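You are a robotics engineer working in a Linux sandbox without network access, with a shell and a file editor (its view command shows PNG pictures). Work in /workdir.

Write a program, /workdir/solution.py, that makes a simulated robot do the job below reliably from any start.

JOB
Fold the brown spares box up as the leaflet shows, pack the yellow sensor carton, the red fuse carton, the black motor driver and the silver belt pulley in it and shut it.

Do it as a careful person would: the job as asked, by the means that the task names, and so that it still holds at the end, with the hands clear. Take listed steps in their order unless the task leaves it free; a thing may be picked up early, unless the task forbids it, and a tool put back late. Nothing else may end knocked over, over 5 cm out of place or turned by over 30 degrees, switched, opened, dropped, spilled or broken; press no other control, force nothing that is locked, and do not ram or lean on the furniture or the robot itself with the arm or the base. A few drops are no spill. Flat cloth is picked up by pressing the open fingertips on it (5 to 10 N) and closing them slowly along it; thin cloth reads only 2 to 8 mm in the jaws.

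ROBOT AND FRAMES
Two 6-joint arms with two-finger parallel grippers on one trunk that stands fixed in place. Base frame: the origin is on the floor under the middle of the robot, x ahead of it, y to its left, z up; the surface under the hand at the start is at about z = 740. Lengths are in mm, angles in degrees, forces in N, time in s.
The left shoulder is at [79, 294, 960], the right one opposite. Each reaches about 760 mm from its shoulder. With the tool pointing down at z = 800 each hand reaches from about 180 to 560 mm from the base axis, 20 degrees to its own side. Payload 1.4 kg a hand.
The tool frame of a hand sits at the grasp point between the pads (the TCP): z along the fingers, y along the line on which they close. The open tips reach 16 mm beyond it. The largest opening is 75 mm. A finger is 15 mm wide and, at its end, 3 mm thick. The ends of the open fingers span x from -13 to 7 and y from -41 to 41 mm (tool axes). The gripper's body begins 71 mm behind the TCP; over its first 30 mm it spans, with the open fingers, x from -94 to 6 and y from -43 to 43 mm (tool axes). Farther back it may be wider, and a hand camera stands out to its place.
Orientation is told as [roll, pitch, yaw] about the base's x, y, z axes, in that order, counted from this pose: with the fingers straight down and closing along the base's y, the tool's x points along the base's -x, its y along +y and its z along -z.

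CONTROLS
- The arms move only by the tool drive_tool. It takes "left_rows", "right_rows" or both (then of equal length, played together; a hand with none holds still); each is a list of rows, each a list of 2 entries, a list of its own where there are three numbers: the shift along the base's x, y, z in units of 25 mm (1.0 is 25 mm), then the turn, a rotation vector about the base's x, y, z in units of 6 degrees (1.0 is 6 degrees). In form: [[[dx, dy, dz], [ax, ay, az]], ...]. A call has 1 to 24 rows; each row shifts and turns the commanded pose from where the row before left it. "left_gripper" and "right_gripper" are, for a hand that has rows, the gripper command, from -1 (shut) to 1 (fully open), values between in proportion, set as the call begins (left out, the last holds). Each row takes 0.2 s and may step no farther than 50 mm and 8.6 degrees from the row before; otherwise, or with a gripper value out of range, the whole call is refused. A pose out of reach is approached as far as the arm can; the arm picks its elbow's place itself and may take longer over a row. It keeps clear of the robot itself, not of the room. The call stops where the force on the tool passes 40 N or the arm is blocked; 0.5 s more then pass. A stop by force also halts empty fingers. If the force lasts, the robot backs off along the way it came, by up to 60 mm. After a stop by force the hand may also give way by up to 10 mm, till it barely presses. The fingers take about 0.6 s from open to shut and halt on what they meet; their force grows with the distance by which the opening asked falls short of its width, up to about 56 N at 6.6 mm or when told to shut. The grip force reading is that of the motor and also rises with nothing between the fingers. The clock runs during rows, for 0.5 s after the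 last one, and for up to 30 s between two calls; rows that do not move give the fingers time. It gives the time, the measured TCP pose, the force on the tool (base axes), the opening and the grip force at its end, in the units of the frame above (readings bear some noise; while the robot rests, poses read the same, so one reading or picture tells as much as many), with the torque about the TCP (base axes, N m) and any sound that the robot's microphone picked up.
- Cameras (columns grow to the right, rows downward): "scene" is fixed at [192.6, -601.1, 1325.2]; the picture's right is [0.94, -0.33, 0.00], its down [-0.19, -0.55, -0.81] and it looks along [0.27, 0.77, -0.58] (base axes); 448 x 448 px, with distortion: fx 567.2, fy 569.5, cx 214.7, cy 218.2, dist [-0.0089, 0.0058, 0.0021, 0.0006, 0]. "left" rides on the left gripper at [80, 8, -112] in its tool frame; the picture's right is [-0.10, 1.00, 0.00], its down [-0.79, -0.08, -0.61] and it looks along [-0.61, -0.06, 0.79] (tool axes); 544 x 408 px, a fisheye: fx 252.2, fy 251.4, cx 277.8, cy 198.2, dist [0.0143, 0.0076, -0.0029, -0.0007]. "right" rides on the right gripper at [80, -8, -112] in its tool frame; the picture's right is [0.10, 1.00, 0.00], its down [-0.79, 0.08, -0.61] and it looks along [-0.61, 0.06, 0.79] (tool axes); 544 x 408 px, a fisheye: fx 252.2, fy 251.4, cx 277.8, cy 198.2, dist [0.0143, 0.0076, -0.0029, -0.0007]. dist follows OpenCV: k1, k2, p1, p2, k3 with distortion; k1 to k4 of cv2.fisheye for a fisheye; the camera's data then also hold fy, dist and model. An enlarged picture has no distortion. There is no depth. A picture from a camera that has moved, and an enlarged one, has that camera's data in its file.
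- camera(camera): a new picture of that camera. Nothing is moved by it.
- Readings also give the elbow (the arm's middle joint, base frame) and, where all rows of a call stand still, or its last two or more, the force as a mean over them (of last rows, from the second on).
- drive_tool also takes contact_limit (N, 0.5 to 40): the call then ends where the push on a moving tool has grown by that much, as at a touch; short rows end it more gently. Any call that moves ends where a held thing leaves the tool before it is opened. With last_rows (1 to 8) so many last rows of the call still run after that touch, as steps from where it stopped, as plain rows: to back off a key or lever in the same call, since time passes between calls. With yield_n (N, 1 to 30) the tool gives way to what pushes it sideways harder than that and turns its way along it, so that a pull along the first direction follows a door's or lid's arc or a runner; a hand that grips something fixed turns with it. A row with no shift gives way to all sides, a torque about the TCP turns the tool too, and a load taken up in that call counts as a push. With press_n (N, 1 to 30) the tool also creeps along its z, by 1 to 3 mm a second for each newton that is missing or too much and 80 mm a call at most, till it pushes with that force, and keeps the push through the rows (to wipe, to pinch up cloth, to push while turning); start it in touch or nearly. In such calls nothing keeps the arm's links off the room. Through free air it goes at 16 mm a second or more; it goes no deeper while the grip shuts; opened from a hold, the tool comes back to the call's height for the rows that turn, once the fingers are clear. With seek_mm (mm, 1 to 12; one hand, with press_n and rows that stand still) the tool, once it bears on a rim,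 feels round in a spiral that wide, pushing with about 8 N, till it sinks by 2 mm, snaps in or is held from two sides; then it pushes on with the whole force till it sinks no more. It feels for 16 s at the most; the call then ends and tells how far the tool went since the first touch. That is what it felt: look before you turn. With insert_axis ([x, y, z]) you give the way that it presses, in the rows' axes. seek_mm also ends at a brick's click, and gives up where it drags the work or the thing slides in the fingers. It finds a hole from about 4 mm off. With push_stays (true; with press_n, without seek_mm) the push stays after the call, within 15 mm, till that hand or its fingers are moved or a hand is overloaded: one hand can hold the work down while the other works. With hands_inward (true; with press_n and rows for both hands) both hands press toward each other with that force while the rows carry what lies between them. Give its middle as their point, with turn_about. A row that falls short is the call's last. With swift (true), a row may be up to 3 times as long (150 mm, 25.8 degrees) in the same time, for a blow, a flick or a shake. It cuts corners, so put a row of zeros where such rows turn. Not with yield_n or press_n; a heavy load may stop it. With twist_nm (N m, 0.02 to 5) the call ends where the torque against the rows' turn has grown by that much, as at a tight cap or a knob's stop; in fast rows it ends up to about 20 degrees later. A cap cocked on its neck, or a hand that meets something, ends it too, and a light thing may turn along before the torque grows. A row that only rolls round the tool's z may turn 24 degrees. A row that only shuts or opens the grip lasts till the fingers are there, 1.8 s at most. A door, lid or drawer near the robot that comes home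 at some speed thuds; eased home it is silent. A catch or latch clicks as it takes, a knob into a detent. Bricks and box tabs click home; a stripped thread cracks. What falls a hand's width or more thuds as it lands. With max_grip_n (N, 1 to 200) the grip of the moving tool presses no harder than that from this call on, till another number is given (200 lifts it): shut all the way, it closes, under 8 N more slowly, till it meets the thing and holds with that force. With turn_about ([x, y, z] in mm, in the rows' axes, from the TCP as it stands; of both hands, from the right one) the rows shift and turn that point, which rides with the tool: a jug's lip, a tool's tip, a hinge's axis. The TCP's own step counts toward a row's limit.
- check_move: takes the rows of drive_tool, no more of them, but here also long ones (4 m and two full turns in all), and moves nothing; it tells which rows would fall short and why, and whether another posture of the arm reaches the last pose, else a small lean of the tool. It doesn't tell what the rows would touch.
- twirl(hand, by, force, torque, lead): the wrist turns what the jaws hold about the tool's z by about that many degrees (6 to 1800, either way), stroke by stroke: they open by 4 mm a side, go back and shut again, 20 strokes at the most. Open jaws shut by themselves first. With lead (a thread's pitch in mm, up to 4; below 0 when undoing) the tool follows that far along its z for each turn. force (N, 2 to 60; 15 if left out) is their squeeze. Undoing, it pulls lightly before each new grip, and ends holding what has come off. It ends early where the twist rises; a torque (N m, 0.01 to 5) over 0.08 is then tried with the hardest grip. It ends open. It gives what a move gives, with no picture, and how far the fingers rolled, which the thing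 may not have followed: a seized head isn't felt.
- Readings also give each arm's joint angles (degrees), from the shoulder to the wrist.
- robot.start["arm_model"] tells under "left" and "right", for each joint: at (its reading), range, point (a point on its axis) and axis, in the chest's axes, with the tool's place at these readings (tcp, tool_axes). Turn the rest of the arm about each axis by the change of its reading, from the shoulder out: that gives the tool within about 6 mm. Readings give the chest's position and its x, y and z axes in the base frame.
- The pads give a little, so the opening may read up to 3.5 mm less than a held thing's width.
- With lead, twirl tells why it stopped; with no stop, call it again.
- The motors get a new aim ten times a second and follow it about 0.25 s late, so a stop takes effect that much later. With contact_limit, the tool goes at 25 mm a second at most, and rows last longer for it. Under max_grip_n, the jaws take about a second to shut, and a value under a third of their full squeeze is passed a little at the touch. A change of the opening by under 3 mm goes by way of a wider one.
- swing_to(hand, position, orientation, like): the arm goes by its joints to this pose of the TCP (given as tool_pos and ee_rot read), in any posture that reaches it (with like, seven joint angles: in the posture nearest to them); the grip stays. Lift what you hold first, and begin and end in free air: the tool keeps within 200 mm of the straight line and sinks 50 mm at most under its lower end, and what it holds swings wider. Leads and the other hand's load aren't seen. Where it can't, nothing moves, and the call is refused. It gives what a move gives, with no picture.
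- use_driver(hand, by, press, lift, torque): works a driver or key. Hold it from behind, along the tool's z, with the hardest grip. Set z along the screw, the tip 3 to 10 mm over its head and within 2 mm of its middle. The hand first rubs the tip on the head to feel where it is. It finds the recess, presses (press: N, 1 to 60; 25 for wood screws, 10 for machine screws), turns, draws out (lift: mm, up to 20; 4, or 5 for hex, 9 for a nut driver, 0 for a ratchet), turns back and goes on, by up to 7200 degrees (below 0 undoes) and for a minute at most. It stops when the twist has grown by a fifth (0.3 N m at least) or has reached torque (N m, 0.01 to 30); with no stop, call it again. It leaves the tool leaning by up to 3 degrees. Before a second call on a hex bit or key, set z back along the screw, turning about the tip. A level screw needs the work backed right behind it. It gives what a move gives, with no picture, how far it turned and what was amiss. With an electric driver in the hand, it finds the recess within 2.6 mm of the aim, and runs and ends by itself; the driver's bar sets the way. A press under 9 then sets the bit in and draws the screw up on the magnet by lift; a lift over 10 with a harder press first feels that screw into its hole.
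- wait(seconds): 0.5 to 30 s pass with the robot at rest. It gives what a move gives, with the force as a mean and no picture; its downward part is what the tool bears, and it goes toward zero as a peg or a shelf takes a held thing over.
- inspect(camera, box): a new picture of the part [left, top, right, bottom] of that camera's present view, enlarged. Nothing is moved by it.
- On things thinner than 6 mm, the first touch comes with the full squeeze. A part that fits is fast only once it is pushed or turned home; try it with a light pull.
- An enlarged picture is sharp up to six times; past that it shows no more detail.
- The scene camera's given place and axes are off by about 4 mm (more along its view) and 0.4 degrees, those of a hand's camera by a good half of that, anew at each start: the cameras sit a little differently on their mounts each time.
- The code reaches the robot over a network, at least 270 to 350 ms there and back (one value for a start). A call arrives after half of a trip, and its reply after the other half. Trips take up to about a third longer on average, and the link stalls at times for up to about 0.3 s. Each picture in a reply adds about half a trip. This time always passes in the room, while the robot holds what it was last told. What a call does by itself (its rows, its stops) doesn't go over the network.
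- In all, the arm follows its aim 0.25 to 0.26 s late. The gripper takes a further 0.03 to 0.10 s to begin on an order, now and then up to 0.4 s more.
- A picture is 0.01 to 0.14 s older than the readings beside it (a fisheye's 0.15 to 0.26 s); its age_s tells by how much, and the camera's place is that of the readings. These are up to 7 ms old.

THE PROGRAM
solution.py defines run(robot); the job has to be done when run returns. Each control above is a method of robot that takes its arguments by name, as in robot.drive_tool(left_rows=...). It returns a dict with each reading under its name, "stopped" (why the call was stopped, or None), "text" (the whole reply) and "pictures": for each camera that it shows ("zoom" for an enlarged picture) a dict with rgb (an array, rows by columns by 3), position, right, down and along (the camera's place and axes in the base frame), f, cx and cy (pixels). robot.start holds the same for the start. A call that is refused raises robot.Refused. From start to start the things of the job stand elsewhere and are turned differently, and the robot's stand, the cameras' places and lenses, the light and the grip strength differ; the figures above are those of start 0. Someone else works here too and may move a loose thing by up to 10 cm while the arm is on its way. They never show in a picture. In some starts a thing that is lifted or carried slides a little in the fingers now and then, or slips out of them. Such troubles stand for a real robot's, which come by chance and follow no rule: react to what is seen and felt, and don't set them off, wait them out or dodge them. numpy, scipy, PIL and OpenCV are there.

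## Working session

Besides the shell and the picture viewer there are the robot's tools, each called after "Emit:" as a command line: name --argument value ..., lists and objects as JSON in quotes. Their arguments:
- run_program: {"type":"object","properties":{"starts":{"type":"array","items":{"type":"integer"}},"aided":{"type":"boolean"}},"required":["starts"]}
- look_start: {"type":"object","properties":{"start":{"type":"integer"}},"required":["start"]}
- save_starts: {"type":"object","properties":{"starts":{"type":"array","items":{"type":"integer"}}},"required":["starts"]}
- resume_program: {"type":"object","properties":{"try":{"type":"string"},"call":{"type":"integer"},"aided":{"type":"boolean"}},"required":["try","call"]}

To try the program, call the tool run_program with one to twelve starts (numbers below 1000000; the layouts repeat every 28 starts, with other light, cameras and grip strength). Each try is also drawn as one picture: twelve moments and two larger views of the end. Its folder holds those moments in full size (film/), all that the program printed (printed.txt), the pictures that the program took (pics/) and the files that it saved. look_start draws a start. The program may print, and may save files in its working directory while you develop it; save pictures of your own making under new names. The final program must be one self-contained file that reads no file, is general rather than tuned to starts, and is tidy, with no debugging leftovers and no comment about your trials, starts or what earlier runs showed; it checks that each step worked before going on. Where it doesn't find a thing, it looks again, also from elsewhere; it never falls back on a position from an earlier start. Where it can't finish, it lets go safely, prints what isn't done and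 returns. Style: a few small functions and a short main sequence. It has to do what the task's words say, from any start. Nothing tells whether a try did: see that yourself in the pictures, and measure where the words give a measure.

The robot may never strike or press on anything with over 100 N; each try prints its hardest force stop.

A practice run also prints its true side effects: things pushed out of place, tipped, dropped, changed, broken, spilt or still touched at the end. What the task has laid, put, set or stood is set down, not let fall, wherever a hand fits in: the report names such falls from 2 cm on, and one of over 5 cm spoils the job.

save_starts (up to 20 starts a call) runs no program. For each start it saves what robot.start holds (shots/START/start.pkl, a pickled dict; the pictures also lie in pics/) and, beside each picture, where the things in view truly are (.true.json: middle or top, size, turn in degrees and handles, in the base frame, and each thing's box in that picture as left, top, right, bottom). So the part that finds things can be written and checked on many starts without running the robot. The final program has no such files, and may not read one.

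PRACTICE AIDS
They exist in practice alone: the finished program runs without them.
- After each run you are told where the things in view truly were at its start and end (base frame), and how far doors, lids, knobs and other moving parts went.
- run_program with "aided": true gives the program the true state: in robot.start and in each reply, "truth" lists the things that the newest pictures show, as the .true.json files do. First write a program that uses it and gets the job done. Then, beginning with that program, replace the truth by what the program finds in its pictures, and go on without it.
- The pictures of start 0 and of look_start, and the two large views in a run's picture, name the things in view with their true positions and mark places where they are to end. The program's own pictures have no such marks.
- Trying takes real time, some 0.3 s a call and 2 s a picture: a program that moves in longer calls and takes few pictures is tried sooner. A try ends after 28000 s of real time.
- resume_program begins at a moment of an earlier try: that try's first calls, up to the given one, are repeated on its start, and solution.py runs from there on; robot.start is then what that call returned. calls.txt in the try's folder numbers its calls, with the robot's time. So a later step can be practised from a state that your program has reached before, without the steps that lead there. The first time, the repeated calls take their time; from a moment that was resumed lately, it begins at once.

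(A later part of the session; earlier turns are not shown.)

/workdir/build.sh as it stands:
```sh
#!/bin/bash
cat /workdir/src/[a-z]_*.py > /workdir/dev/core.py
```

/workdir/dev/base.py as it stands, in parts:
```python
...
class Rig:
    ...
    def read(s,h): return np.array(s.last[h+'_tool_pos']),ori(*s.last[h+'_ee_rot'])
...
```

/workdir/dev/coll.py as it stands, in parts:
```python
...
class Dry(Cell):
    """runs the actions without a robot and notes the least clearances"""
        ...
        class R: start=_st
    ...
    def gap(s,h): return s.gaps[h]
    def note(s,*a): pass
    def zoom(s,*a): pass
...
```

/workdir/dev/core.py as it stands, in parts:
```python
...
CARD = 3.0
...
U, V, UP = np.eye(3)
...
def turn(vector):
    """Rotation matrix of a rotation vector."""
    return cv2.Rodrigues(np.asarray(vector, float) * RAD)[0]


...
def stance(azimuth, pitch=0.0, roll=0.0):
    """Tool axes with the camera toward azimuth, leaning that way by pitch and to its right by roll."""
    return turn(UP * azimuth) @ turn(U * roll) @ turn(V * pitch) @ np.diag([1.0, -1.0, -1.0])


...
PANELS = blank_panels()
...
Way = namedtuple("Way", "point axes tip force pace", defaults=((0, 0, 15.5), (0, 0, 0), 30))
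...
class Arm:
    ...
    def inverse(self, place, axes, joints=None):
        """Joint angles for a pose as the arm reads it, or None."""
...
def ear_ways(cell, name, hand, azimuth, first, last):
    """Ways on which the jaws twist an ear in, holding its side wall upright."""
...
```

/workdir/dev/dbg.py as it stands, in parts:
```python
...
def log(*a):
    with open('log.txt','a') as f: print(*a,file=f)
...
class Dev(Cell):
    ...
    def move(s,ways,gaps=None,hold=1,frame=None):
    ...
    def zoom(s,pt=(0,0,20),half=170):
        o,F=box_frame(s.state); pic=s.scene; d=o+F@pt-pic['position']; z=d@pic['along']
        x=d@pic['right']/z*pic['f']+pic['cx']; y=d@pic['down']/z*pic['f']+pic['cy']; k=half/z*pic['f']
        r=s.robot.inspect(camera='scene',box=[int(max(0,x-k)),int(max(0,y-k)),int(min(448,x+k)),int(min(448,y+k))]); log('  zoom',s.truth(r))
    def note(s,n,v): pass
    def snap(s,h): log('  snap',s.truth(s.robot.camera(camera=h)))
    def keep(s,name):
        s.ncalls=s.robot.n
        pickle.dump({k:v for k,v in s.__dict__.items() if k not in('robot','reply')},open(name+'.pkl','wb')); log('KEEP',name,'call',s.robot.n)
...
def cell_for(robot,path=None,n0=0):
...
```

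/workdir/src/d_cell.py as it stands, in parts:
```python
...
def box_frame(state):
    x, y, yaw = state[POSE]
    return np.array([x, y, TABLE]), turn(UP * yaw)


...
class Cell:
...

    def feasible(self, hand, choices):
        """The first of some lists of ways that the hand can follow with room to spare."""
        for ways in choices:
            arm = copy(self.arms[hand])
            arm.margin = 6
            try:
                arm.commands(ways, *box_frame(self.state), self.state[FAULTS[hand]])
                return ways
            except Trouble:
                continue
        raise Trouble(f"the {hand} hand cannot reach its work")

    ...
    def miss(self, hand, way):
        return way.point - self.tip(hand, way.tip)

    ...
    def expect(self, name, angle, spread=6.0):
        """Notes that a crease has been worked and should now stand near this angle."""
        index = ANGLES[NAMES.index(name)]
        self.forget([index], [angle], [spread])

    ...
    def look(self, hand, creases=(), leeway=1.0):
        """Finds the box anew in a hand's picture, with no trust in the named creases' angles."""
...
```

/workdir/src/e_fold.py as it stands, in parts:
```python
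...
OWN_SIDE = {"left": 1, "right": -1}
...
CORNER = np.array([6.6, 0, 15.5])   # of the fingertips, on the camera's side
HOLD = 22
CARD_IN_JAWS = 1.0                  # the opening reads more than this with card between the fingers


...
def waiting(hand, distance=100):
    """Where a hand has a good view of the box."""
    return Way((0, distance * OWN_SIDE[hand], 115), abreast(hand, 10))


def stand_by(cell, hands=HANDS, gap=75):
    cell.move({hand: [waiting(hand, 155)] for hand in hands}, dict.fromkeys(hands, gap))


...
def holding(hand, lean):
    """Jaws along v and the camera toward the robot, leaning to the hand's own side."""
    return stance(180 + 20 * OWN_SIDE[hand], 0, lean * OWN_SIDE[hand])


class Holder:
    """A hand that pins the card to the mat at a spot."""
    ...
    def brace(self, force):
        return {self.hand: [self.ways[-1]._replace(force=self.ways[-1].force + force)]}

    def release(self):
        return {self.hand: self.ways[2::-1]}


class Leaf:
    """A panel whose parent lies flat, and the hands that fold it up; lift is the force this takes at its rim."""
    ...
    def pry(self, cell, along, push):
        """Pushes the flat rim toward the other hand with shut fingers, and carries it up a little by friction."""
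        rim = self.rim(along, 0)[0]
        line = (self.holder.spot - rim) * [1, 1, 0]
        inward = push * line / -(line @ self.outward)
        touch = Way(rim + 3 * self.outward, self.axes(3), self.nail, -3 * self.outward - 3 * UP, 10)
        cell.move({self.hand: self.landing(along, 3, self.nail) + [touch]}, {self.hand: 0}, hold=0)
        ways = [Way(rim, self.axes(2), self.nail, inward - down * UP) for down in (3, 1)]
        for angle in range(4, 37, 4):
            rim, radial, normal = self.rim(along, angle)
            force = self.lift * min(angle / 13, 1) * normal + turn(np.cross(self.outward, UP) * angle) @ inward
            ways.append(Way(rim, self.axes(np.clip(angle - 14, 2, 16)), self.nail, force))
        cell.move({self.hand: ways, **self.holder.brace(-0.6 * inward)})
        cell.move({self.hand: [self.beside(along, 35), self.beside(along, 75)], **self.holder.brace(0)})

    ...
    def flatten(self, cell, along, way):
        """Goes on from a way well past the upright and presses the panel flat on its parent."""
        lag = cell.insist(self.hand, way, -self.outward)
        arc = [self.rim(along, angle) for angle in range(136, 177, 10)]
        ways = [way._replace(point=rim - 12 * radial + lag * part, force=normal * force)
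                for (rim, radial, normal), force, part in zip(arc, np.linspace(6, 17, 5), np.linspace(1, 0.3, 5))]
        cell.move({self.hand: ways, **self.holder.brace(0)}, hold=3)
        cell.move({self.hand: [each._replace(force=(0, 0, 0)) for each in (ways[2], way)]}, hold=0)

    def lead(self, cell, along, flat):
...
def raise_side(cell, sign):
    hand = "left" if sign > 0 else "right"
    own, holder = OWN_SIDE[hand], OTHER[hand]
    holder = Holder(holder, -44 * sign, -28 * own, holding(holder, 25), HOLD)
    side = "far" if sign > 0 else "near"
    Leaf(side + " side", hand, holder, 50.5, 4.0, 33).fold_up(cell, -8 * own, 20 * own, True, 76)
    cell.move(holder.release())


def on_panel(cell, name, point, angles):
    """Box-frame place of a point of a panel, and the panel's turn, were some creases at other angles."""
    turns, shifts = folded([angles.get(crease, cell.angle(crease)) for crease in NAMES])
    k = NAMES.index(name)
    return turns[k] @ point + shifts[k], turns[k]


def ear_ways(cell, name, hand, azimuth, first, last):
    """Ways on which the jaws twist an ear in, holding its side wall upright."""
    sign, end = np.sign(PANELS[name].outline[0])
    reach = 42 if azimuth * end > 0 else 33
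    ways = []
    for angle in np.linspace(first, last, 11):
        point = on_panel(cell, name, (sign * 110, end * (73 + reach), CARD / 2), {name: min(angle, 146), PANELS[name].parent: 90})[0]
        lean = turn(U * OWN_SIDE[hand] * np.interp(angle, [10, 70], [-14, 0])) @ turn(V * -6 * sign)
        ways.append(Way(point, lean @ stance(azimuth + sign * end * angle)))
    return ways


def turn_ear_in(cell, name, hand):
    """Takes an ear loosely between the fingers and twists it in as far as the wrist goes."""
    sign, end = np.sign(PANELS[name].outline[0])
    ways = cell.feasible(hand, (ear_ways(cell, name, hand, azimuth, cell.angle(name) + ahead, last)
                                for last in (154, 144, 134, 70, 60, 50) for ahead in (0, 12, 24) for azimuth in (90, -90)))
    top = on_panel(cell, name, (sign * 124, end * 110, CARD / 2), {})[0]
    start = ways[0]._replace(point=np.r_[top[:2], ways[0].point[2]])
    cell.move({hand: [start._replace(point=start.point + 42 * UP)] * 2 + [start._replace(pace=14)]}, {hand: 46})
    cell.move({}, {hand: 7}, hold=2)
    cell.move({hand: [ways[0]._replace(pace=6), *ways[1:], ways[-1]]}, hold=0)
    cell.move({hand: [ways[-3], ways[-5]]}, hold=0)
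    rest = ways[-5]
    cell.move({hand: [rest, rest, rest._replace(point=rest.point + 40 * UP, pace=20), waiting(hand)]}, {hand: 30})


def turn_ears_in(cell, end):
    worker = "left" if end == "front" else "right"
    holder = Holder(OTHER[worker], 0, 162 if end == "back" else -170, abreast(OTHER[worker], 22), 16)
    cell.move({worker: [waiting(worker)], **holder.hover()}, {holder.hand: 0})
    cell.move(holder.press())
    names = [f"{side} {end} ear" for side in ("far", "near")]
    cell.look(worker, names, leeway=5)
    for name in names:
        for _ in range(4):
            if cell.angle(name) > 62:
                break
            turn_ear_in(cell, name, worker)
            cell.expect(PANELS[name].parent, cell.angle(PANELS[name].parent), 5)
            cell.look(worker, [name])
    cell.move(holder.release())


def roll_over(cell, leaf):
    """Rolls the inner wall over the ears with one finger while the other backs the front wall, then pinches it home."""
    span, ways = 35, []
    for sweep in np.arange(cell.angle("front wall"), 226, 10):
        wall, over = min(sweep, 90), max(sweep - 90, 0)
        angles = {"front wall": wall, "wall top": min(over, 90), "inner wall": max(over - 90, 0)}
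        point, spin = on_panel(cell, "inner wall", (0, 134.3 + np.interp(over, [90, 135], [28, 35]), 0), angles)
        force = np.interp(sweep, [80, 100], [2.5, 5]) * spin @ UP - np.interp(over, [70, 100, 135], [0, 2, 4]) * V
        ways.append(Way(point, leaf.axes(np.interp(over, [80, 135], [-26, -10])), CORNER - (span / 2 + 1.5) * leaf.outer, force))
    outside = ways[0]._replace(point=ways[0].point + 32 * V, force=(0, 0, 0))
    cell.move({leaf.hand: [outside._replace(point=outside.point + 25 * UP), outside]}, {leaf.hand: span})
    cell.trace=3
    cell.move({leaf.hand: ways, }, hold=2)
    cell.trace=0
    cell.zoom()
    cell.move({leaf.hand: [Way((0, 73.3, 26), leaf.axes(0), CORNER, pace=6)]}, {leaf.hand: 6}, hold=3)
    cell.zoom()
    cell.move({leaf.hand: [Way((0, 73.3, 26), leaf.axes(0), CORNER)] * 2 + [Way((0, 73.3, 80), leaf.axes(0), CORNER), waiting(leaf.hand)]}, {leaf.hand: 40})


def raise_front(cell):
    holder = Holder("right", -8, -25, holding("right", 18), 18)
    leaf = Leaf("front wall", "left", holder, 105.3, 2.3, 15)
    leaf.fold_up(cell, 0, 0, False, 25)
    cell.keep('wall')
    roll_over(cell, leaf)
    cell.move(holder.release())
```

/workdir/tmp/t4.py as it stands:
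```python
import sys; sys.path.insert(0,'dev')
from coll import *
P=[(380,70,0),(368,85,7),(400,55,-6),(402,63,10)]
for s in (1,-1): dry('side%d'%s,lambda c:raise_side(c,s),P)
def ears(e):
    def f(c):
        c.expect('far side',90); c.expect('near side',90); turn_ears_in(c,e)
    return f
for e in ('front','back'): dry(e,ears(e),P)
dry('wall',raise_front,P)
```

View /workdir/tmp/a.png

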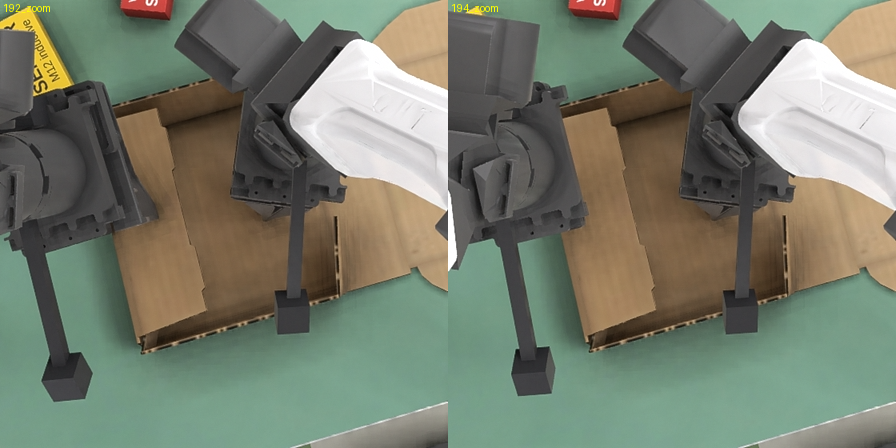

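```bash
cd /workdir; python - <<'EOF'
s=open('src/e_fold.py').read()
a=s.index('def roll_over('); b=s.index('def raise_front(')
s=s[:a]+'''def roll_over(cell, leaf):
    """Rolls the inner wall over the ears with one finger while the other backs the front wall, then pinches it home."""
    span, ways = 35, []
    # front wall, roll beyond it, inward and downward force: the wall is drawn off the ears as the roll meets them
    stages = [(cell.angle("front wall"), 0, 0.5, -0.5), (70, 0, 1, -0.3), (88, 3, 1.2, 0), (91, 25, 2.2, 1.2), (91, 48, 2.4, 3.3),
              (87, 62, 0.8, 4.5), (82, 76, -0.4, 5), (82, 92, -0.4, 6), (86, 110, -0.5, 7), (90, 125, -0.5, 7), (90, 138, -0.5, 7)]
    for wall, over, inward, down in stages:
        angles = {"front wall": wall, "wall top": over * 0.6, "inner wall": over * 0.4}
        point = on_panel(cell, "inner wall", (0, 134.3 + np.interp(over, [90, 135], [27, 32]), 0), angles)[0]
        axes = leaf.axes(np.interp(over, [80, 135], [-26, -10]))
        ways.append(Way(point, axes, CORNER - (span / 2 + 1.5) * leaf.outer, -inward * V - down * UP, 9))
    outside = ways[0]._replace(point=ways[0].point + 32 * V, force=(0, 0, 0), pace=30)
    cell.move({leaf.hand: [outside._replace(point=outside.point + 25 * UP), outside]}, {leaf.hand: span})
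    cell.move({leaf.hand: ways[:3]}, hold=0)
    cell.trace=1
    cell.move({leaf.hand: ways[3:], }, hold=2)
    cell.trace=0
    cell.zoom()
    cell.move({leaf.hand: [Way((0, 73.3, 26), leaf.axes(0), CORNER, pace=6)]}, {leaf.hand: 6}, hold=3)
    cell.zoom()
    cell.move({leaf.hand: [Way((0, 73.3, 26), leaf.axes(0), CORNER)] * 2 + [Way((0, 73.3, 80), leaf.axes(0), CORNER), waiting(leaf.hand)]}, {leaf.hand: 40})


'''+s[b:]
old=s[s.index("        ways = [Way(rim, self.axes(2), self.nail, inward - down * UP)"):s.index("        cell.move({self.hand: ways, **self.holder.brace(-0.6 * inward)})")]
s=s.replace(old,'''        sunk = -cell.miss(self.hand, touch)[2] * UP
        ways = [Way(rim + sunk, self.axes(2), self.nail, inward - down * UP) for down in (3, 3, 1)]
        for angle in range(4, 37, 4):
            rim, radial, normal = self.rim(along, angle)
            force = self.lift * min(angle / 13, 1) * normal + turn(np.cross(self.outward, UP) * angle) @ inward
            ways.append(Way(rim + sunk, self.axes(np.clip(angle - 14, 2, 16)), self.nail, force))
''')
s=s.replace("-3 * self.outward - 3 * UP, 10)","-3 * self.outward - 4 * UP, 10)")
open('src/e_fold.py','w').write(s)
EOF
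./build.sh
cat > solution.py <<'EOF'
import sys; sys.path.insert(0,'/workdir/dev')
from dbg import *
def run(robot):
    c=cell_for(robot,'051/wall')
    holder = Holder("right", -8, -25, holding("right", 18), 18)
    roll_over(c,Leaf("front wall", "left", holder, 105.3, 2.3, 15))
    c.move(holder.release())
    stand_by(c); c.snap('left'); c.zoom(); c.keep('front')
EOF
```

```text
(no output)
```

Emit:
resume_program --try "051_start10" --call 143 --aided true

```text
start 10: the program ran to its end; ended at 380 s after 18 calls; force stops 0; side effects: none; picture: runs/052_start10/film.png
truly, at the start (base frame, mm): brown spares box middle [367.0, 24.0, 741.0], turned 157.0 degrees; yellow sensor carton middle [565.0, 170.0, 750.0], turned 21.0 degrees; brown spares box inside top [367.0, 22.0, 743.0], turned 157.0 degrees; red fuse carton middle [617.0, 71.0, 750.0], turned 158.0 degrees; black motor driver middle [631.0, -19.0, 749.0], turned -92.0 degrees; silver belt pulley middle [624.0, -140.0, 750.0], turned -59.0 degrees; yellow plug middle [303.0, -431.0, 746.0], turned -90.0 degrees; yellow plug middle [303.0, -471.0, 746.0], turned -90.0 degrees; yellow plug middle [303.0, -391.0, 746.0], turned -90.0 degrees; yellow plug middle [303.0, -511.0, 746.0], turned -90.0 degrees; brown spares box right front ear middle [307.0, 161.0, 741.0], turned to -0.0 degrees (shut 90.0, open 0.0); brown spares box right side middle [267.0, 67.0, 741.0], turned to -0.0 degrees (shut 90.0, open 0.0); yellow lead middle [460.0, -432.0, 743.0]; yellow lead middle [460.0, -472.0, 743.0]; brown spares box front wall middle [408.0, 118.0, 741.0], turned to -0.0 degrees (shut 90.0, open 0.0); brown spares box wall top middle [419.0, 144.0, 741.0], turned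 to -0.0 degrees (shut 90.0, open 0.0)
truly, at the end (base frame, mm): brown spares box middle [417.0, 63.0, 741.0], turned 179.0 degrees; yellow sensor carton middle [582.0, 172.0, 750.0], turned 14.0 degrees; brown spares box inside top [417.0, 61.0, 743.0], turned 179.0 degrees; red fuse carton middle [617.0, 71.0, 750.0], turned 158.0 degrees; black motor driver middle [631.0, -19.0, 749.0], turned -92.0 degrees; silver belt pulley middle [624.0, -140.0, 750.0], turned -59.0 degrees; brown spares box inner wall middle [419.0, 179.0, 814.0], turned to 1.4 degrees (shut 90.0, open 0.0); brown spares box wall top middle [419.0, 169.0, 788.0], turned to 11.3 degrees (shut 90.0, open 0.0); brown spares box front wall middle [418.0, 154.0, 763.0], turned to 57.0 degrees (shut 90.0, open 0.0); brown spares box right back ear middle [349.0, -17.0, 775.0], turned to 75.1 degrees (shut 90.0, open 0.0); brown spares box lid middle [415.0, -136.0, 742.0], turned to -0.1 degrees (shut 90.0, open 0.0); brown spares box back wall middle [416.0, -39.0, 742.0], turned to 0.0 degrees (shut 90.0, open 0.0); brown spares box left back ear middle [481.0, -18.0, 774.0], turned to 75.1 degrees (shut 90.0, open 0.0); brown spares box right front ear middle [352.0, 143.0, 776.0], turned to 77.9 degrees (shut 90.0, open 0.0); brown spares box left front ear middle [481.0, 138.0, 774.0], turned to 85.8 degrees (shut 90.0, open 0.0); brown spares box right lid wing middle [316.0, -138.0, 742.0], turned to 0.2 degrees (shut 90.0, open 0.0)
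truly, parts that move: brown spares box right front ear turns from 90 (shut) to 0 (open) degrees: -0 at the start, -0 to 139.9 on the way, 77.9 at the end; brown spares box right side turns from 90 (shut) to 0 (open) degrees: -0 at the start, -0 to 88.6 on the way, 68.6 at the end; brown spares box front wall turns from 90 (shut) to 0 (open) degrees: -0 at the start, -1.9 to 102 on the way, 57 at the end; brown spares box wall top turns from 90 (shut) to 0 (open) degrees: -0 at the start, -0.5 to 27.7 on the way, 11.3 at the end; brown spares box lid turns from 90 (shut) to 0 (open) degrees: 0.3 at the start, -0.1 to 0.3 on the way, -0.1 at the end; brown spares box back wall turns from 90 (shut) to 0 (open) degrees: -0.4 at the start, -0.4 to 0.5 on the way, 0 at the end; brown spares box left front ear turns from 90 (shut) to 0 (open) degrees: 75.2 at the start, 75.1 to 152.1 on the way, 85.8 at the end; brown spares box left lid wing turns from 90 (shut) to 0 (open) degrees: 0.3 at the start, 0.3 to 0.3 on the way, 0.3 at the end
```

```bash
cd /workdir; ./lg
```

```text
/workdir/runs/052_start10
t352 l(0,170,59)e(1,1,0) g35 (417,63,741,-1,0) NBE=75 FBE=75 NS=74 WT=11 FW=51|t355 l(0,80,86)e(-1,-2,-2) g35 b0.6 FW=82 FFE=87 NFE=87|t356 l(0,63,84)e(-2,-3,0) g35 b0.6 WT=14 FW=91 FFE=93 NFE=94|t358 l(0,53,77)e(-3,-3,1) g35 b0.8 IW=8 WT=23 FW=93 FFE=104 NFE=102|t359 l(0,53,73)e(-3,-1,-1) g35 b0.8|t360 l(0,55,69)e(-2,4,-5) g35 b0.7 FFE=107 NFE=104|t361 l(0,52,61)e(-4,14,-7) g35 b0.6 WT=13 IW=2 NFE=102 FFE=104|t362 l(0,46,49)e(-4,16,4) g35 b1.0 FW=96 NFE=115 FFE=119 FS=75|t363 l(0,44,38)e(-4,12,14) g35 b1.3 WT=17 FW=101 NFE=140 FFE=150|t364 l(0,47,30)e(-5,8,21) g35 b1.6 NS=71 FFE=152| zoom|t367 l(0,73,26)e(-4,-9,24) g5.6 NFE=128 FFE=142| zoom|t372 l(0,100,115)e(-1,-1,-1) g40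 WT=11 NS=69 FW=57 NFE=78 FFE=86|t374 r(-8,-25,75)e(0,-2,1)|t379 l(0,155,115)e(-3,3,-3) r(0,-155,115)e(-5,0,-3)| snap| zoom|KEEP front call 161|
196_zoom 198_zoom 203_zoom 
```

```bash
cd /workdir; python - <<'EOF'
s=open('src/e_fold.py').read()
s=s.replace('''        cell.move({self.hand: ways, **self.holder.brace(0)}, hold=3)
''','''        cell.move({self.hand: ways, **self.holder.brace(0)}, hold=3)
        cell.pause(cell.dwell)
''')
s=s.replace('''    cell.move({hand: [ways[-3], ways[-5]]}, hold=0)
''','''    if np.trace(ways[0].axes.T @ ways[-1].axes) < 1 or cell.angle(name) > 0:
        cell.pause(cell.dwell)
    cell.move({hand: [ways[-3], ways[-5]]}, hold=0)
''')
s=s.replace("-8 * own, 20 * own","0, 20 * own").replace("-28 * own, holding","-24 * own, holding")
open('src/e_fold.py','w').write(s)
s=open('src/d_cell.py').read()
s=s.replace('''    def feasible(''','''    def pause(self, seconds):
        self.reply = self.robot.wait(seconds=seconds)

    def feasible(''')
open('src/d_cell.py','w').write(s)
s=open('dev/coll.py').read()
s=s.replace("    def note(s,*a): pass","    def pause(s,*a): pass\n    dwell=0")
open('dev/coll.py','w').write(s)
EOF
./build.sh
cat > solution.py <<'EOF'
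import sys; sys.path.insert(0,'/workdir/dev')
from dbg import *
def run(robot):
    c=cell_for(robot,'037/flat')
    c.dwell=10; raise_side(c,1); c.dwell=25; raise_side(c,-1)
    c.zoom(); c.keep('sides'); c.dwell=12
    turn_ears_in(c,'front'); c.zoom(); c.keep('fears')
EOF
```

```text
(no output)
```

Emit:
resume_program --try "037_start10" --call 26 --aided true

```text
start 10: the program crashed; ended at 208 s after 46 calls; force stops 0; side effects: spares box lid is still touched; picture: runs/053_start10/film.png
truly, at the start (base frame, mm): brown spares box middle [367.0, 24.0, 741.0], turned 157.0 degrees; yellow sensor carton middle [565.0, 170.0, 750.0], turned 21.0 degrees; brown spares box inside top [367.0, 22.0, 743.0], turned 157.0 degrees; red fuse carton middle [617.0, 71.0, 750.0], turned 158.0 degrees; black motor driver middle [631.0, -19.0, 749.0], turned -92.0 degrees; silver belt pulley middle [624.0, -140.0, 750.0], turned -59.0 degrees; yellow plug middle [303.0, -431.0, 746.0], turned -90.0 degrees; yellow plug middle [303.0, -471.0, 746.0], turned -90.0 degrees; yellow plug middle [303.0, -391.0, 746.0], turned -90.0 degrees; yellow plug middle [303.0, -511.0, 746.0], turned -90.0 degrees; brown spares box right front ear middle [307.0, 161.0, 741.0], turned to -0.0 degrees (shut 90.0, open 0.0); brown spares box right side middle [267.0, 67.0, 741.0], turned to -0.0 degrees (shut 90.0, open 0.0); yellow lead middle [460.0, -432.0, 743.0]; yellow lead middle [460.0, -472.0, 743.0]; brown spares box front wall middle [408.0, 118.0, 741.0], turned to -0.0 degrees (shut 90.0, open 0.0); brown spares box wall top middle [419.0, 144.0, 741.0], turned to -0.0 degrees (shut 90.0, open 0.0)
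truly, at the end (base frame, mm): brown spares box middle [413.0, 63.0, 742.0], turned 179.0 degrees; yellow sensor carton middle [582.0, 172.0, 750.0], turned 14.0 degrees; brown spares box inside top [413.0, 61.0, 743.0], turned 179.0 degrees; red fuse carton middle [617.0, 71.0, 750.0], turned 158.0 degrees; black motor driver middle [631.0, -19.0, 749.0], turned -92.0 degrees; silver belt pulley middle [624.0, -140.0, 750.0], turned -59.0 degrees; brown spares box lid middle [411.0, -136.0, 741.0], turned to 0.1 degrees (shut 90.0, open 0.0); brown spares box back wall middle [412.0, -39.0, 741.0], turned to -0.1 degrees (shut 90.0, open 0.0); brown spares box right lid wing middle [312.0, -138.0, 742.0], turned to 0.3 degrees (shut 90.0, open 0.0); brown spares box left lid wing middle [509.0, -141.0, 742.0], turned to 0.3 degrees (shut 90.0, open 0.0); brown spares box lid flap middle [410.0, -229.0, 741.0], turned to 0.1 degrees (shut 90.0, open 0.0); brown spares box left front ear middle [468.0, 143.0, 766.0], turned to 74.9 degrees (shut 90.0, open 0.0); brown spares box right back ear middle [310.0, -29.0, 769.0], turned to -45.2 degrees (shut 90.0, open 0.0); brown spares box front wall middle [414.0, 165.0, 742.0], turned to 0.0 degrees (shut 90.0, open 0.0); brown spares box left back ear middle [514.0, -32.0, 768.0], turned to -42.7 degrees (shut 90.0, open 0.0); brown spares box wall top middle [414.0, 194.0, 742.0], turned to 0.0 degrees (shut 90.0, open 0.0)
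truly, parts that move: brown spares box right front ear turns from 90 (shut) to 0 (open) degrees: -0 at the start, -78.9 to 0.1 on the way, -45.2 at the end; brown spares box right side turns from 90 (shut) to 0 (open) degrees: -0 at the start, -0 to 161.4 on the way, 96.6 at the end; brown spares box front wall turns from 90 (shut) to 0 (open) degrees: -0 at the start, -0 to 0.4 on the way, 0 at the end; brown spares box wall top turns from 90 (shut) to 0 (open) degrees: -0 at the start, -0 to -0 on the way, 0 at the end; brown spares box inner wall turns from 90 (shut) to 0 (open) degrees: 0 at the start, 0 to 0.1 on the way, 0.1 at the end; brown spares box lid turns from 90 (shut) to 0 (open) degrees: -0 at the start, -0.1 to 0.5 on the way, 0.1 at the end; brown spares box back wall turns from 90 (shut) to 0 (open) degrees: 0 at the start, -0.6 to 0.1 on the way, -0.1 at the end; brown spares box right lid wing turns from 90 (shut) to 0 (open) degrees: 0 at the start, 0 to 0.3 on the way, 0.3 at the end
Traceback (most recent call last):
  File "solution.py", line 7, in run
    turn_ears_in(c,'front'); c.zoom(); c.keep('fears')
    ~~~~~~~~~~~~^^^^^^^^^^^
  File "/workdir/dev/core.py", line 894, in turn_ears_in
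    turn_ear_in(cell, name, worker)
    ~~~~~~~~~~~^^^^^^^^^^^^^^^^^^^^
  File "/workdir/dev/core.py", line 869, in turn_ear_in
    ways = cell.feasible(hand, (ear_ways(cell, name, hand, azimuth, cell.angle(name) + ahead, last)
  File "/workdir/dev/core.py", line 526, in feasible
    raise Trouble(f"the {hand} hand cannot reach its work")
core.Trouble: the left hand cannot reach its work
```

```bash
cd /workdir; ./lg
```

```text
/workdir/runs/053_start10
t54 l(152,0,75)e(1,2,4) r(-44,-24,75)e(-2,-1,-4)| L1 r 232 (401,62,1)|t58 r(-44,-24,3)e(-8,-1,-2) b0.9| L2 l 161 (401,57,1)|t62 l(138,0,0)e(8,3,-1) b1.0|t66 l(126,0,29)e(2,-1,-1) b0.9 r(-44,-24,3)e(-7,2,0) b0.9 FS=33|t68 l(152,0,75)e(0,3,-1) r(-44,-24,3)e(-6,2,-1) b0.9 FS=11| L3 l 151 (402,57,1) FS=10|t71|t79 l(64,20,31)e(-11,5,-2) g40 b0.7 r(-44,-24,3)e(-7,3,0) b0.9 FS=136 FFE=-3 FBE=-3|t81 l(46,20,6)e(-3,3,10) g40 b1.0 r(-44,-24,3)e(-7,3,0) b0.9 FS=154 FFE=-50 FBE=-50|t94 l(64,20,31)e(10,-3,8) g40 FS=102 FFE=-45 FBE=-45|t96 l(152,20,75)e(6,-3,7) g40 r(-44,-24,3)e(-8,3,0) b0.9 FS=96| L4 l 186 (402,58,1) FS=95 FFE=-43 FBE=-41|t100 r(-44,-24,75)e(4,2,2)|t104 r(-152,0,75)e(-2,-1,-2) l(44,24,75)e(-1,2,-5)| L5 l 227 (401,62,1) FS=98 FFE=-45 FBE=-44|t108 l(44,24,3)e(-8,3,-3) b0.9 (409,62,742,0,0) FS=83 FFE=-42| L6 r 113 (400,63,0)|t112 r(-138,0,0)e(-14,-6,-3) b1.2|t116 r(-126,0,27)e(-1,-8,-8) b0.9 l(44,24,3)e(-5,1,-3) b0.9 (412,62,741,0,0) NS=26|t118 r(-152,0,75)e(2,2,1) l(44,24,3)e(-6,1,-1) b0.9 NS=8| L7 r 112 (403,64,0) NS=8|t121|t129 r(-64,-20,31)e(10,-5,1) g40 b0.6 l(44,24,3)e(-8,2,-2) b0.9 NS=130|t132 r(-46,-20,6)e(7,-1,10) g40 b1.0 l(44,24,3)e(-7,2,-1) b0.9 NS=161 NBE=-76 NFE=-76|t159 r(-64,-20,31)e(0,1,1) g40 NS=121 NBE=-45 NFE=-45 FBE=-43|t162 r(-152,-20,75)e(2,0,-2) g40 l(44,24,3)e(-8,3,-2) b0.9 NS=97| L8 r 142 (404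,64,0) NS=96 NFE=-44 NBE=-43|t165 l(44,24,75)e(3,1,0) FFE=-40| zoom|KEEP sides call 61|t170 l(0,100,115)e(-1,0,-2) r(0,-170,75)e(0,-2,3)|t172 r(0,-170,3)e(-2,-4,-3) b0.9| L9 l 188 (407,61,0) NFE=-46 NBE=-45|t177 l(105,99,28)e(-1,2,3) g46|t178 FFE=-35|t186 l(61,39,27)e(0,0,4) g6.5 FFE=145 FS=91|t202 l(43,81,28)e(-1,0,2) g6.6 FFE=76|t207 l(0,100,115)e(-2,1,0) g30| L10 l 181 (406,60,0) FS=94 FFE=75|
082_zoom 
```

```bash
cd /workdir; cat > tmp/t5.py <<'EOF'
import sys; sys.path.insert(0,'dev')
from coll import *
np.set_printoptions(precision=0,suppress=True,linewidth=200)
c=Dry((407,61,0)); c.expect('far side',92); c.expect('near side',92)
print(c.arms['left'].limits.T, c.arms['right'].limits.T)
o,F=box_frame(c.state)
for name,h,az in (('far front ear','left',90),('near front ear','left',90),('near front ear','left',-90),('far back ear','right',-90),('near back ear','right',-90),('near back ear','right',90)):
    print(name,az,end=' ')
    for w in ear_ways(c,name,h,az,-46,154)[::2]:
        a=c.arms[h]; R=F@w.axes; q=a.inverse(o+F@w.point-R@w.tip,R); print(q[3:] if q is not None else None,end=' ')
    print()
EOF
python tmp/t5.py
```

```text
[[-148.  -88.    2.  -88.    2. -118.]
 [ 173.  118.  175.   88.  178.  118.]] [[-148.  -88.    2.  -88.    2. -118.]
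 [ 173.  118.  175.   88.  178.  118.]]
far front ear 90 [  35.   78. -118.] [ 36.  78. -78.] [ 39.  84. -36.] [44. 92.  6.] [44. 92. 46.] [42. 92. 85.] 
near front ear 90 [ 31.  75. -21.] [ 32.  75. -61.] [ 35.  80. -98.] [  40.   87. -133.] [  40.   87. -174.] [ 40.  87. 145.] 
near front ear -90 [ 25.  75. 152.] [ 29.  75. 104.] [37. 80. 68.] [46. 88. 38.] [49. 87.  5.] [ 47.  86. -28.] 
far back ear -90 [  40.   81. -103.] [ 42.  81. -64.] [ 48.  86. -23.] [58. 93. 19.] [58. 93. 59.] [55. 93. 99.] 
near back ear -90 [33. 76. -3.] [ 34.  76. -43.] [ 40.  80. -81.] [  49.   86. -118.] [  48.   86. -158.] [ 48.  86. 161.] 
near back ear 90 [  23.   75. -184.] [ 27.  75. 127.] [39. 80. 87.] [55. 86. 53.] [61. 86. 18.] [ 62.  86. -16.] 
```

```bash
cd /workdir; python - <<'EOF'
s=open('src/e_fold.py').read()
a=s.index('def ear_ways('); b=s.index('def turn_ears_in(')
s=s[:a]+'''def ear_ways(cell, name, hand, azimuth, first, last):
    """Ways on which the jaws twist an ear in, holding its side wall upright, and ease it back to where it will rest."""
    sign, end = np.sign(PANELS[name].outline[0])
    reach = 42 if azimuth * end > 0 else 33
    ways = []
    for angle in *np.linspace(first, last, 11), 0.8 * last, 0.6 * last - 4:
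        point = on_panel(cell, name, (sign * 110, end * (73 + reach), CARD / 2), {name: min(angle, 146), PANELS[name].parent: 90})[0]
        lean = turn(U * OWN_SIDE[hand] * np.interp(angle, [10, 70], [-14, 0])) @ turn(V * -6 * sign)
        ways.append(Way(point, lean @ stance(azimuth + sign * end * angle)))
    return ways


def turn_ear_in(cell, name, hand):
    """Takes an ear loosely between the fingers and twists it in as far as the wrist goes."""
    sign, end = np.sign(PANELS[name].outline[0])
    lasts = [last for last in (154, 144, 134, 64, 52, 40, 28) if last > cell.angle(name) + 45]
    ways = cell.feasible(hand, (ear_ways(cell, name, hand, azimuth, cell.angle(name) + ahead, last)
                                for last in lasts for ahead in (0, 12, 24) for azimuth in (90, -90)))
    top = on_panel(cell, name, (sign * 124, end * 110, CARD / 2), {})[0]
    start, rest = ways[0]._replace(point=np.r_[top[:2], ways[0].point[2]]), ways[-1]
    cell.move({hand: [start._replace(point=start.point + 42 * UP)] * 2 + [start._replace(pace=14)]}, {hand: 46})
    cell.move({}, {hand: 7}, hold=2)
    cell.move({hand: [ways[0]._replace(pace=6), *ways[1:-2]]})
    cell.pause(SETTING_TIME)
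    cell.move({hand: ways[-2:]}, hold=0)
    cell.move({hand: [rest, rest, rest._replace(point=rest.point + 40 * UP, pace=20), waiting(hand)]}, {hand: 30})


'''+s[b:]
s=s.replace("cell.pause(cell.dwell)","cell.pause(SETTING_TIME)")
s=s.replace("HOLD = 22\n","HOLD = 22\nSETTING_TIME = 4                    # for which a crease is held bent, so that it springs back less\n")
s=s.replace("Holder(holder, -44 * sign,","Holder(holder, -44 if sign > 0 else 33,")
a=s.index('    stages = ['); b=s.index('    for wall, over, inward, down in stages')
s=s[:a]+'''    stages = [(cell.angle("front wall"), 0, 0.5, -0.5), (70, 0, 1, -0.3), (88, 3, 1.2, 0), (91, 25, 2.8, 1.2), (91, 48, 3.5, 3),
              (91, 66, 2.5, 4.2), (90, 80, 1, 5), (88, 95, 0, 6), (88, 110, -0.5, 7), (90, 125, -0.5, 7), (90, 138, -0.5, 7)]
'''+s[b:]
s=s.replace("    cell.trace=1\n","    cell.trace=2\n")
open('src/e_fold.py','w').write(s)
EOF
./build.sh; python tmp/t4.py
cat > solution.py <<'EOF'
import sys; sys.path.insert(0,'/workdir/dev')
from dbg import *
def run(robot):
    c=cell_for(robot,'037/flat')
    for s in (1,-1): raise_side(c,s)
    c.keep('sides')
    turn_ears_in(c,'front')
    turn_ears_in(c,'back'); stand_by(c); c.look('left'); c.keep('ears')
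    try: raise_front(c)
    except Trouble as e: log(e)
    stand_by(c); c.snap('left'); c.zoom(); c.keep('front')
EOF
```

```text
side1                   20@3(7,19)  31@4 10 |  24@3(7,19)  28@4 26 |  16@3(7,19)  44@7 15 |  23@3(7,19)  66@4 19
side-1                  14@3(13,6)   5@6 39 |  14@3(13,6)  -5@6 39 |  14@3(13,6)  26@6 38 |  14@3(13,6)  29@6 39
front                   50@14(7,7)  64@7  8 |  50@14(7,7)  28@7 13 |  50@14(7,7) 107@7 12 |  50@14(7,7)  53@7 13
back                    42@14(7,7)  52@7 16 |  42@14(7,7)  65@7 13 |  42@14(7,7)  52@9 13 |  42@14(7,7) 110@7 13
wall                    35@11(21,19)  83@4 39 |  35@11(21,19)  50@6 37 |  39@11(21,19)  97@7 35 |  41@11(21,19)  73@6 39
```

```bash
cd /workdir; sed -i 's/-24 \* own, holding(holder, 25)/-26 * own, holding(holder, 29)/' src/e_fold.py; ./build.sh; python tmp/t4.py | head -2
```

```text
side1                   35@3(7,19)  28@4 10 |  39@3(7,19)  25@7 26 |  30@3(7,19)  40@7 15 |  38@3(7,19)  62@7 19
side-1                  22@3(13,6)   5@6 39 |  22@3(13,6)  -5@6 39 |  22@3(13,6)  26@6 38 |  22@3(13,6)  29@6 39
```

Emit:
resume_program --try "037_start10" --call 26 --aided true

```text
start 10: the program ran to its end; ended at 375 s after 118 calls; force stops 0; side effects: none; picture: runs/054_start10/film.png
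truly, at the start (base frame, mm): brown spares box middle [367.0, 24.0, 741.0], turned 157.0 degrees; yellow sensor carton middle [565.0, 170.0, 750.0], turned 21.0 degrees; brown spares box inside top [367.0, 22.0, 743.0], turned 157.0 degrees; red fuse carton middle [617.0, 71.0, 750.0], turned 158.0 degrees; black motor driver middle [631.0, -19.0, 749.0], turned -92.0 degrees; silver belt pulley middle [624.0, -140.0, 750.0], turned -59.0 degrees; yellow plug middle [303.0, -431.0, 746.0], turned -90.0 degrees; yellow plug middle [303.0, -471.0, 746.0], turned -90.0 degrees; yellow plug middle [303.0, -391.0, 746.0], turned -90.0 degrees; yellow plug middle [303.0, -511.0, 746.0], turned -90.0 degrees; brown spares box right front ear middle [307.0, 161.0, 741.0], turned to -0.0 degrees (shut 90.0, open 0.0); brown spares box right side middle [267.0, 67.0, 741.0], turned to -0.0 degrees (shut 90.0, open 0.0); yellow lead middle [460.0, -432.0, 743.0]; yellow lead middle [460.0, -472.0, 743.0]; brown spares box front wall middle [408.0, 118.0, 741.0], turned to -0.0 degrees (shut 90.0, open 0.0); brown spares box wall top middle [419.0, 144.0, 741.0], turned to -0.0 degrees (shut 90.0, open 0.0)
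truly, at the end (base frame, mm): brown spares box middle [418.0, 62.0, 741.0], turned -180.0 degrees; yellow sensor carton middle [582.0, 172.0, 750.0], turned 14.0 degrees; brown spares box inside top [418.0, 60.0, 743.0], turned -180.0 degrees; red fuse carton middle [617.0, 71.0, 750.0], turned 158.0 degrees; black motor driver middle [631.0, -19.0, 749.0], turned -92.0 degrees; silver belt pulley middle [624.0, -140.0, 750.0], turned -59.0 degrees; brown spares box inner wall middle [417.0, 151.0, 804.0], turned to 32.0 degrees (shut 90.0, open 0.0); brown spares box wall top middle [417.0, 170.0, 784.0], turned to 55.0 degrees (shut 90.0, open 0.0); brown spares box front wall middle [417.0, 155.0, 761.0], turned to 50.5 degrees (shut 90.0, open 0.0); brown spares box lid middle [419.0, -137.0, 742.0], turned to -0.2 degrees (shut 90.0, open 0.0); brown spares box back wall middle [419.0, -40.0, 742.0], turned to 0.2 degrees (shut 90.0, open 0.0); brown spares box right back ear middle [363.0, -14.0, 767.0], turned to 85.2 degrees (shut 90.0, open 0.0); brown spares box left back ear middle [474.0, -13.0, 767.0], turned to 85.1 degrees (shut 90.0, open 0.0); brown spares box right front ear middle [363.0, 136.0, 767.0], turned to 87.5 degrees (shut 90.0, open 0.0); brown spares box left front ear middle [472.0, 137.0, 767.0], turned to 87.3 degrees (shut 90.0, open 0.0); brown spares box right lid wing middle [321.0, -141.0, 742.0], turned to 0.2 degrees (shut 90.0, open 0.0)
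truly, parts that move: brown spares box right front ear turns from 90 (shut) to 0 (open) degrees: -0 at the start, -78.9 to 146 on the way, 87.5 at the end; brown spares box right side turns from 90 (shut) to 0 (open) degrees: -0 at the start, -0 to 161.1 on the way, 90.2 at the end; brown spares box front wall turns from 90 (shut) to 0 (open) degrees: -0 at the start, -1.3 to 90.6 on the way, 50.5 at the end; brown spares box wall top turns from 90 (shut) to 0 (open) degrees: -0 at the start, -0.3 to 97.8 on the way, 55 at the end; brown spares box inner wall turns from 90 (shut) to 0 (open) degrees: 0 at the start, -0.1 to 62.9 on the way, 32 at the end; brown spares box lid turns from 90 (shut) to 0 (open) degrees: -0 at the start, -0.2 to 0.8 on the way, -0.2 at the end; brown spares box back wall turns from 90 (shut) to 0 (open) degrees: 0 at the start, -1 to 1.2 on the way, 0.2 at the end; brown spares box right lid wing turns from 90 (shut) to 0 (open) degrees: 0 at the start, 0 to 0.2 on the way, 0.2 at the end
```

```bash
cd /workdir; ./lg
```

```text
/workdir/runs/054_start10
t54 l(152,0,75)e(0,1,3) r(-44,-26,75)e(-2,-1,-4)| L1 r 222 (401,62,1)|t58 r(-44,-26,3)e(-8,-1,-1) b0.9| L2 l 161 (401,58,1)|t62 l(138,0,0)e(8,3,-1) b1.0|t66 l(126,0,29)e(2,0,-2) b0.9 r(-44,-26,3)e(-7,2,0) b0.9 FS=32|t68 l(152,0,75)e(-1,3,-1) r(-44,-26,3)e(-6,0,-2) b0.9 FS=11| L3 l 151 (402,55,1) FS=9|t71|t79 l(64,20,31)e(-12,5,-3) g40 b0.7 r(-44,-26,3)e(-8,5,0) b0.9 FS=136 FFE=-3 FBE=-3|t81 l(46,20,6)e(-4,2,10) g40 b1.0 r(-44,-26,3)e(-7,4,0) b0.9 FS=153 FFE=-48 FBE=-48|t88 l(64,20,31)e(8,-2,7) g40 FS=103 FFE=-43 FBE=-43|t90 l(152,20,75)e(9,-3,8) g40 r(-44,-26,3)e(-7,4,0) b0.9 FS=94| L4 l 187 (402,59,1) FS=93 FFE=-41 FBE=-41|t94 r(-44,-26,75)e(3,4,1)|t98 r(-152,0,75)e(-1,0,-2) l(33,26,75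)e(-4,1,-5)| L5 l 201 (401,61,1) FS=95 FFE=-44|t102 l(33,26,3)e(-7,1,-3) b0.9 FS=92| L6 r 113 (400,62,1)|t106 r(-138,0,0)e(-15,-5,-3) b1.2|t110 r(-126,0,27)e(0,-7,-6) b0.9 l(33,26,3)e(-3,0,-3) b0.9 (411,63,741,0,0) NS=28|t113 r(-152,0,75)e(1,2,0) l(33,26,3)e(-5,1,-3) b0.9 NS=9| L7 r 113 (404,64,1) NS=9|t115|t124 r(-64,-20,31)e(7,-4,0) g40 b0.6 l(33,26,3)e(-7,-2,-3) b0.9 NS=128|t126 r(-46,-20,6)e(3,0,9) g40 b1.0 l(33,26,3)e(-7,0,-3) b0.9 NS=160 NBE=-74 NFE=-74|t133 r(-64,-20,31)e(-2,1,1) g40 NS=119 NBE=-43 NFE=-43|t135 r(-152,-20,75)e(1,0,-2) g40 l(33,26,3)e(-7,0,-2) b0.9 NS=94| L8 r 141 (404,65,1) NS=93 NFE=-43 NBE=-39|t138 l(33,26,75)e(3,0,0)|KEEP sides call 60|t143 l(0,100,115)e(-2,0,-1) r(0,-170,75)e(0,-2,3)|t146 r(0,-170,3)e(-2,-4,-3) b0.9| L9 l 220 (406,60,1) NBE=-43|t150 l(106,100,28)e(0,2,3) g46|t151 FFE=-37|t159 l(61,39,27)e(0,-1,4) g6.3 FFE=145|t167 l(42,74,28)e(-1,0,3) g6.5 FFE=84 FS=89|t172 l(0,100,115)e(-1,0,0) g30| L10 l 179 (405,60,2) FS=90 FFE=84|t177 l(-106,100,28)e(0,1,1) g47|t179 NFE=-41|t184 l(-51,99,28)e(-3,4,-1) g6.5 NFE=44 NS=92|t191 l(-65,110,28)e(-1,2,1) g6.5 NFE=22|t194 l(0,100,115)e(0,-1,3) g30 NFE=10| L11 l 168 (406,61,2) NFE=10|t203 l(-75,109,28)e(0,1,-1) g46|t205|t213 l(-66,46,27)e(-2,-2,-3) g7.9 (413,63,742,0,0) NFE=146|t221 l(-51,74,28)e(3,3,-3) g6.8 (415,64,742,-1,0) NFE=85|t226 l(0,100,115)e(0,1,-2) g30| L12 l 169 (408,62,1) NFE=87|t229 r(0,-170,75)e(0,1,1)|t231 r(0,-100,115)e(-2,4,4) l(0,162,75)e(0,3,0)|t234 l(0,162,3)e(-4,2,-5) b0.8| L13 r 215 (410,61,0)|t238 r(109,-100,28)e(0,-1,3) g46|t240 FBE=-41|t248 r(61,-39,27)e(0,4,4) g6.2 FBE=146 FS=91|t256 r(42,-74,28)e(-1,1,3) g6.3 FBE=86|t261 r(0,-100,115)e(-1,-3,-3) g31| L14 r 190 (410,63,0) FBE=87|t266 r(-106,-100,28)e(-1,-1,2) g46|t268 NBE=-41|t273 r(-46,-92,28)e(-2,-5,1) g6.9 NBE=54|t280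 r(-60,-108,28)e(-2,-2,-2) g6.8 NBE=28|t283 r(0,-100,115)e(0,-1,3) g30 NBE=20| L15 r 170 (411,62,0) NBE=19|t292 r(-70,-108,28)e(-2,-1,1) g46|t293|t299 r(-66,-46,27)e(-1,4,0) g6 (418,64,742,0,0) NBE=149|t307 r(-51,-74,28)e(-3,-2,-4) g6 NBE=85 NS=86|t312 r(0,-100,115)e(-2,-1,-4) g30| L16 r 181 (412,62,0) NS=89 NBE=87|t315 l(0,162,75)e(4,1,-1)|t317 l(0,155,115)e(2,-4,1) r(0,-155,115)e(1,-2,-2)| L17 l 172 (413,62,1)|KEEP ears call 117|t322 l(0,199,75)e(-1,1,0) r(-8,-25,75)e(-1,-2,0)| L18 r 229 (410,63,1)|t325 r(-8,-25,3)e(-4,-1,-3) b0.9| L19 l 169 (413,64,1)|t329 l(0,185,0)e(-7,1,-4) b0.7|t332 l(0,163,58)e(-7,-4,-2) b0.8 r(-8,-25,3)e(-5,-2,-2) b0.9 IW=14 WT=15 FW=22|t335 l(0,199,75)e(1,1,-1) r(-8,-25,3)e(-5,-3,-2) b0.9 IW=-0 WT=-0 FW=4| L20 l 161 (413,63,1) FW=4|t337|t345 l(0,76,77)e(-2,-9,5) g40 b0.4 r(-8,-25,3)e(-5,-1,-2) b0.9 IW=6 WT=7 FW=90 FFE=90 FS=87 NFE=90|t347 l(0,199,75)e(-2,-2,1) g40 r(-8,-25,3)e(-4,-3,-2) b0.9 IW=1 WT=1 NFE=84 FFE=84 FW=43| L21 l 173 (412,61,1) FW=42 WT=4|KEEP wall call 130|t350 l(0,173,57)e(-2,1,0) g35|t353 l(0,80,86)e(-3,2,-3) g35 b1.2 FW=86 FFE=89 NFE=89|t355 l(0,53,77)e(-4,3,-1) g35 b1.1 IW=12 WT=27 FW=91 NFE=91|t356 l(0,45,63)e(-4,0,1) g35 b0.9 WT=56 FFE=92 NFE=93|t358 l(0,44,48)e(-4,-1,-4) g35 b0.8 WT=97 NS=90 FS=90|t359 l(0,47,30)e(-6,-6,1) g35 b0.9 IW=31 NFE=90 FFE=90| zoom IW=34|t362 l(0,73,26)e(-7,-7,0) g17 IW=63| zoom|t367 l(0,100,115)e(2,0,-1) g40 (418,62,741,0,0) IW=32 WT=55 FW=51 FFE=87 NFE=88|t369 r(-8,-25,75)e(4,-1,-1)|t373 l(0,155,115)e(1,0,-1) r(0,-155,115)e(0,0,-1)| snap| zoom|KEEP front call 144|
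175_zoom 177_zoom 183_zoom 
```

```bash
cd /workdir; python - <<'EOF'
s=open('src/e_fold.py').read()
a=s.index('    cell.move({leaf.hand: ways[:3]}, hold=0)'); b=s.index('def raise_front(')
s=s[:a]+'''    cell.move({leaf.hand: ways}, hold=0)
    hand = leaf.hand
    cell.move({hand: [Way((0, 66, 21), leaf.axes(0), CORNER, -3 * UP, 5)]}, {hand: 24})
    cell.keep('rolled')
    cell.move({hand: [Way((0, 67, 11), leaf.axes(6), CORNER, -3 * UP, 4)]}, {hand: 29}, hold=2)
    cell.move({hand: [Way((0, 75, 12), leaf.axes(6), CORNER, pace=4)]}, {hand: 0}, hold=3)
    cell.zoom()
    cell.move({hand: [Way((0, 73.3, 14), leaf.axes(0), CORNER, -4 * UP)]}, hold=3)
    cell.zoom()
    cell.move({hand: [Way((0, 73.3, 20), leaf.axes(0), CORNER)] * 2 + [Way((0, 73.3, 80), leaf.axes(0), CORNER), waiting(hand)]}, {hand: 40})


'''+s[b:]
open('src/e_fold.py','w').write(s)
EOF
./build.sh
cat > solution.py <<'EOF'
import sys; sys.path.insert(0,'/workdir/dev')
from dbg import *
def run(robot):
    c=cell_for(robot,'054/wall')
    holder = Holder("right", -8, -25, holding("right", 18), 18)
    roll_over(c,Leaf("front wall", "left", holder, 105.3, 2.3, 15))
    c.move(holder.release())
    stand_by(c); c.snap('left'); c.zoom(); c.keep('front')
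EOF
```

```text
(no output)
```

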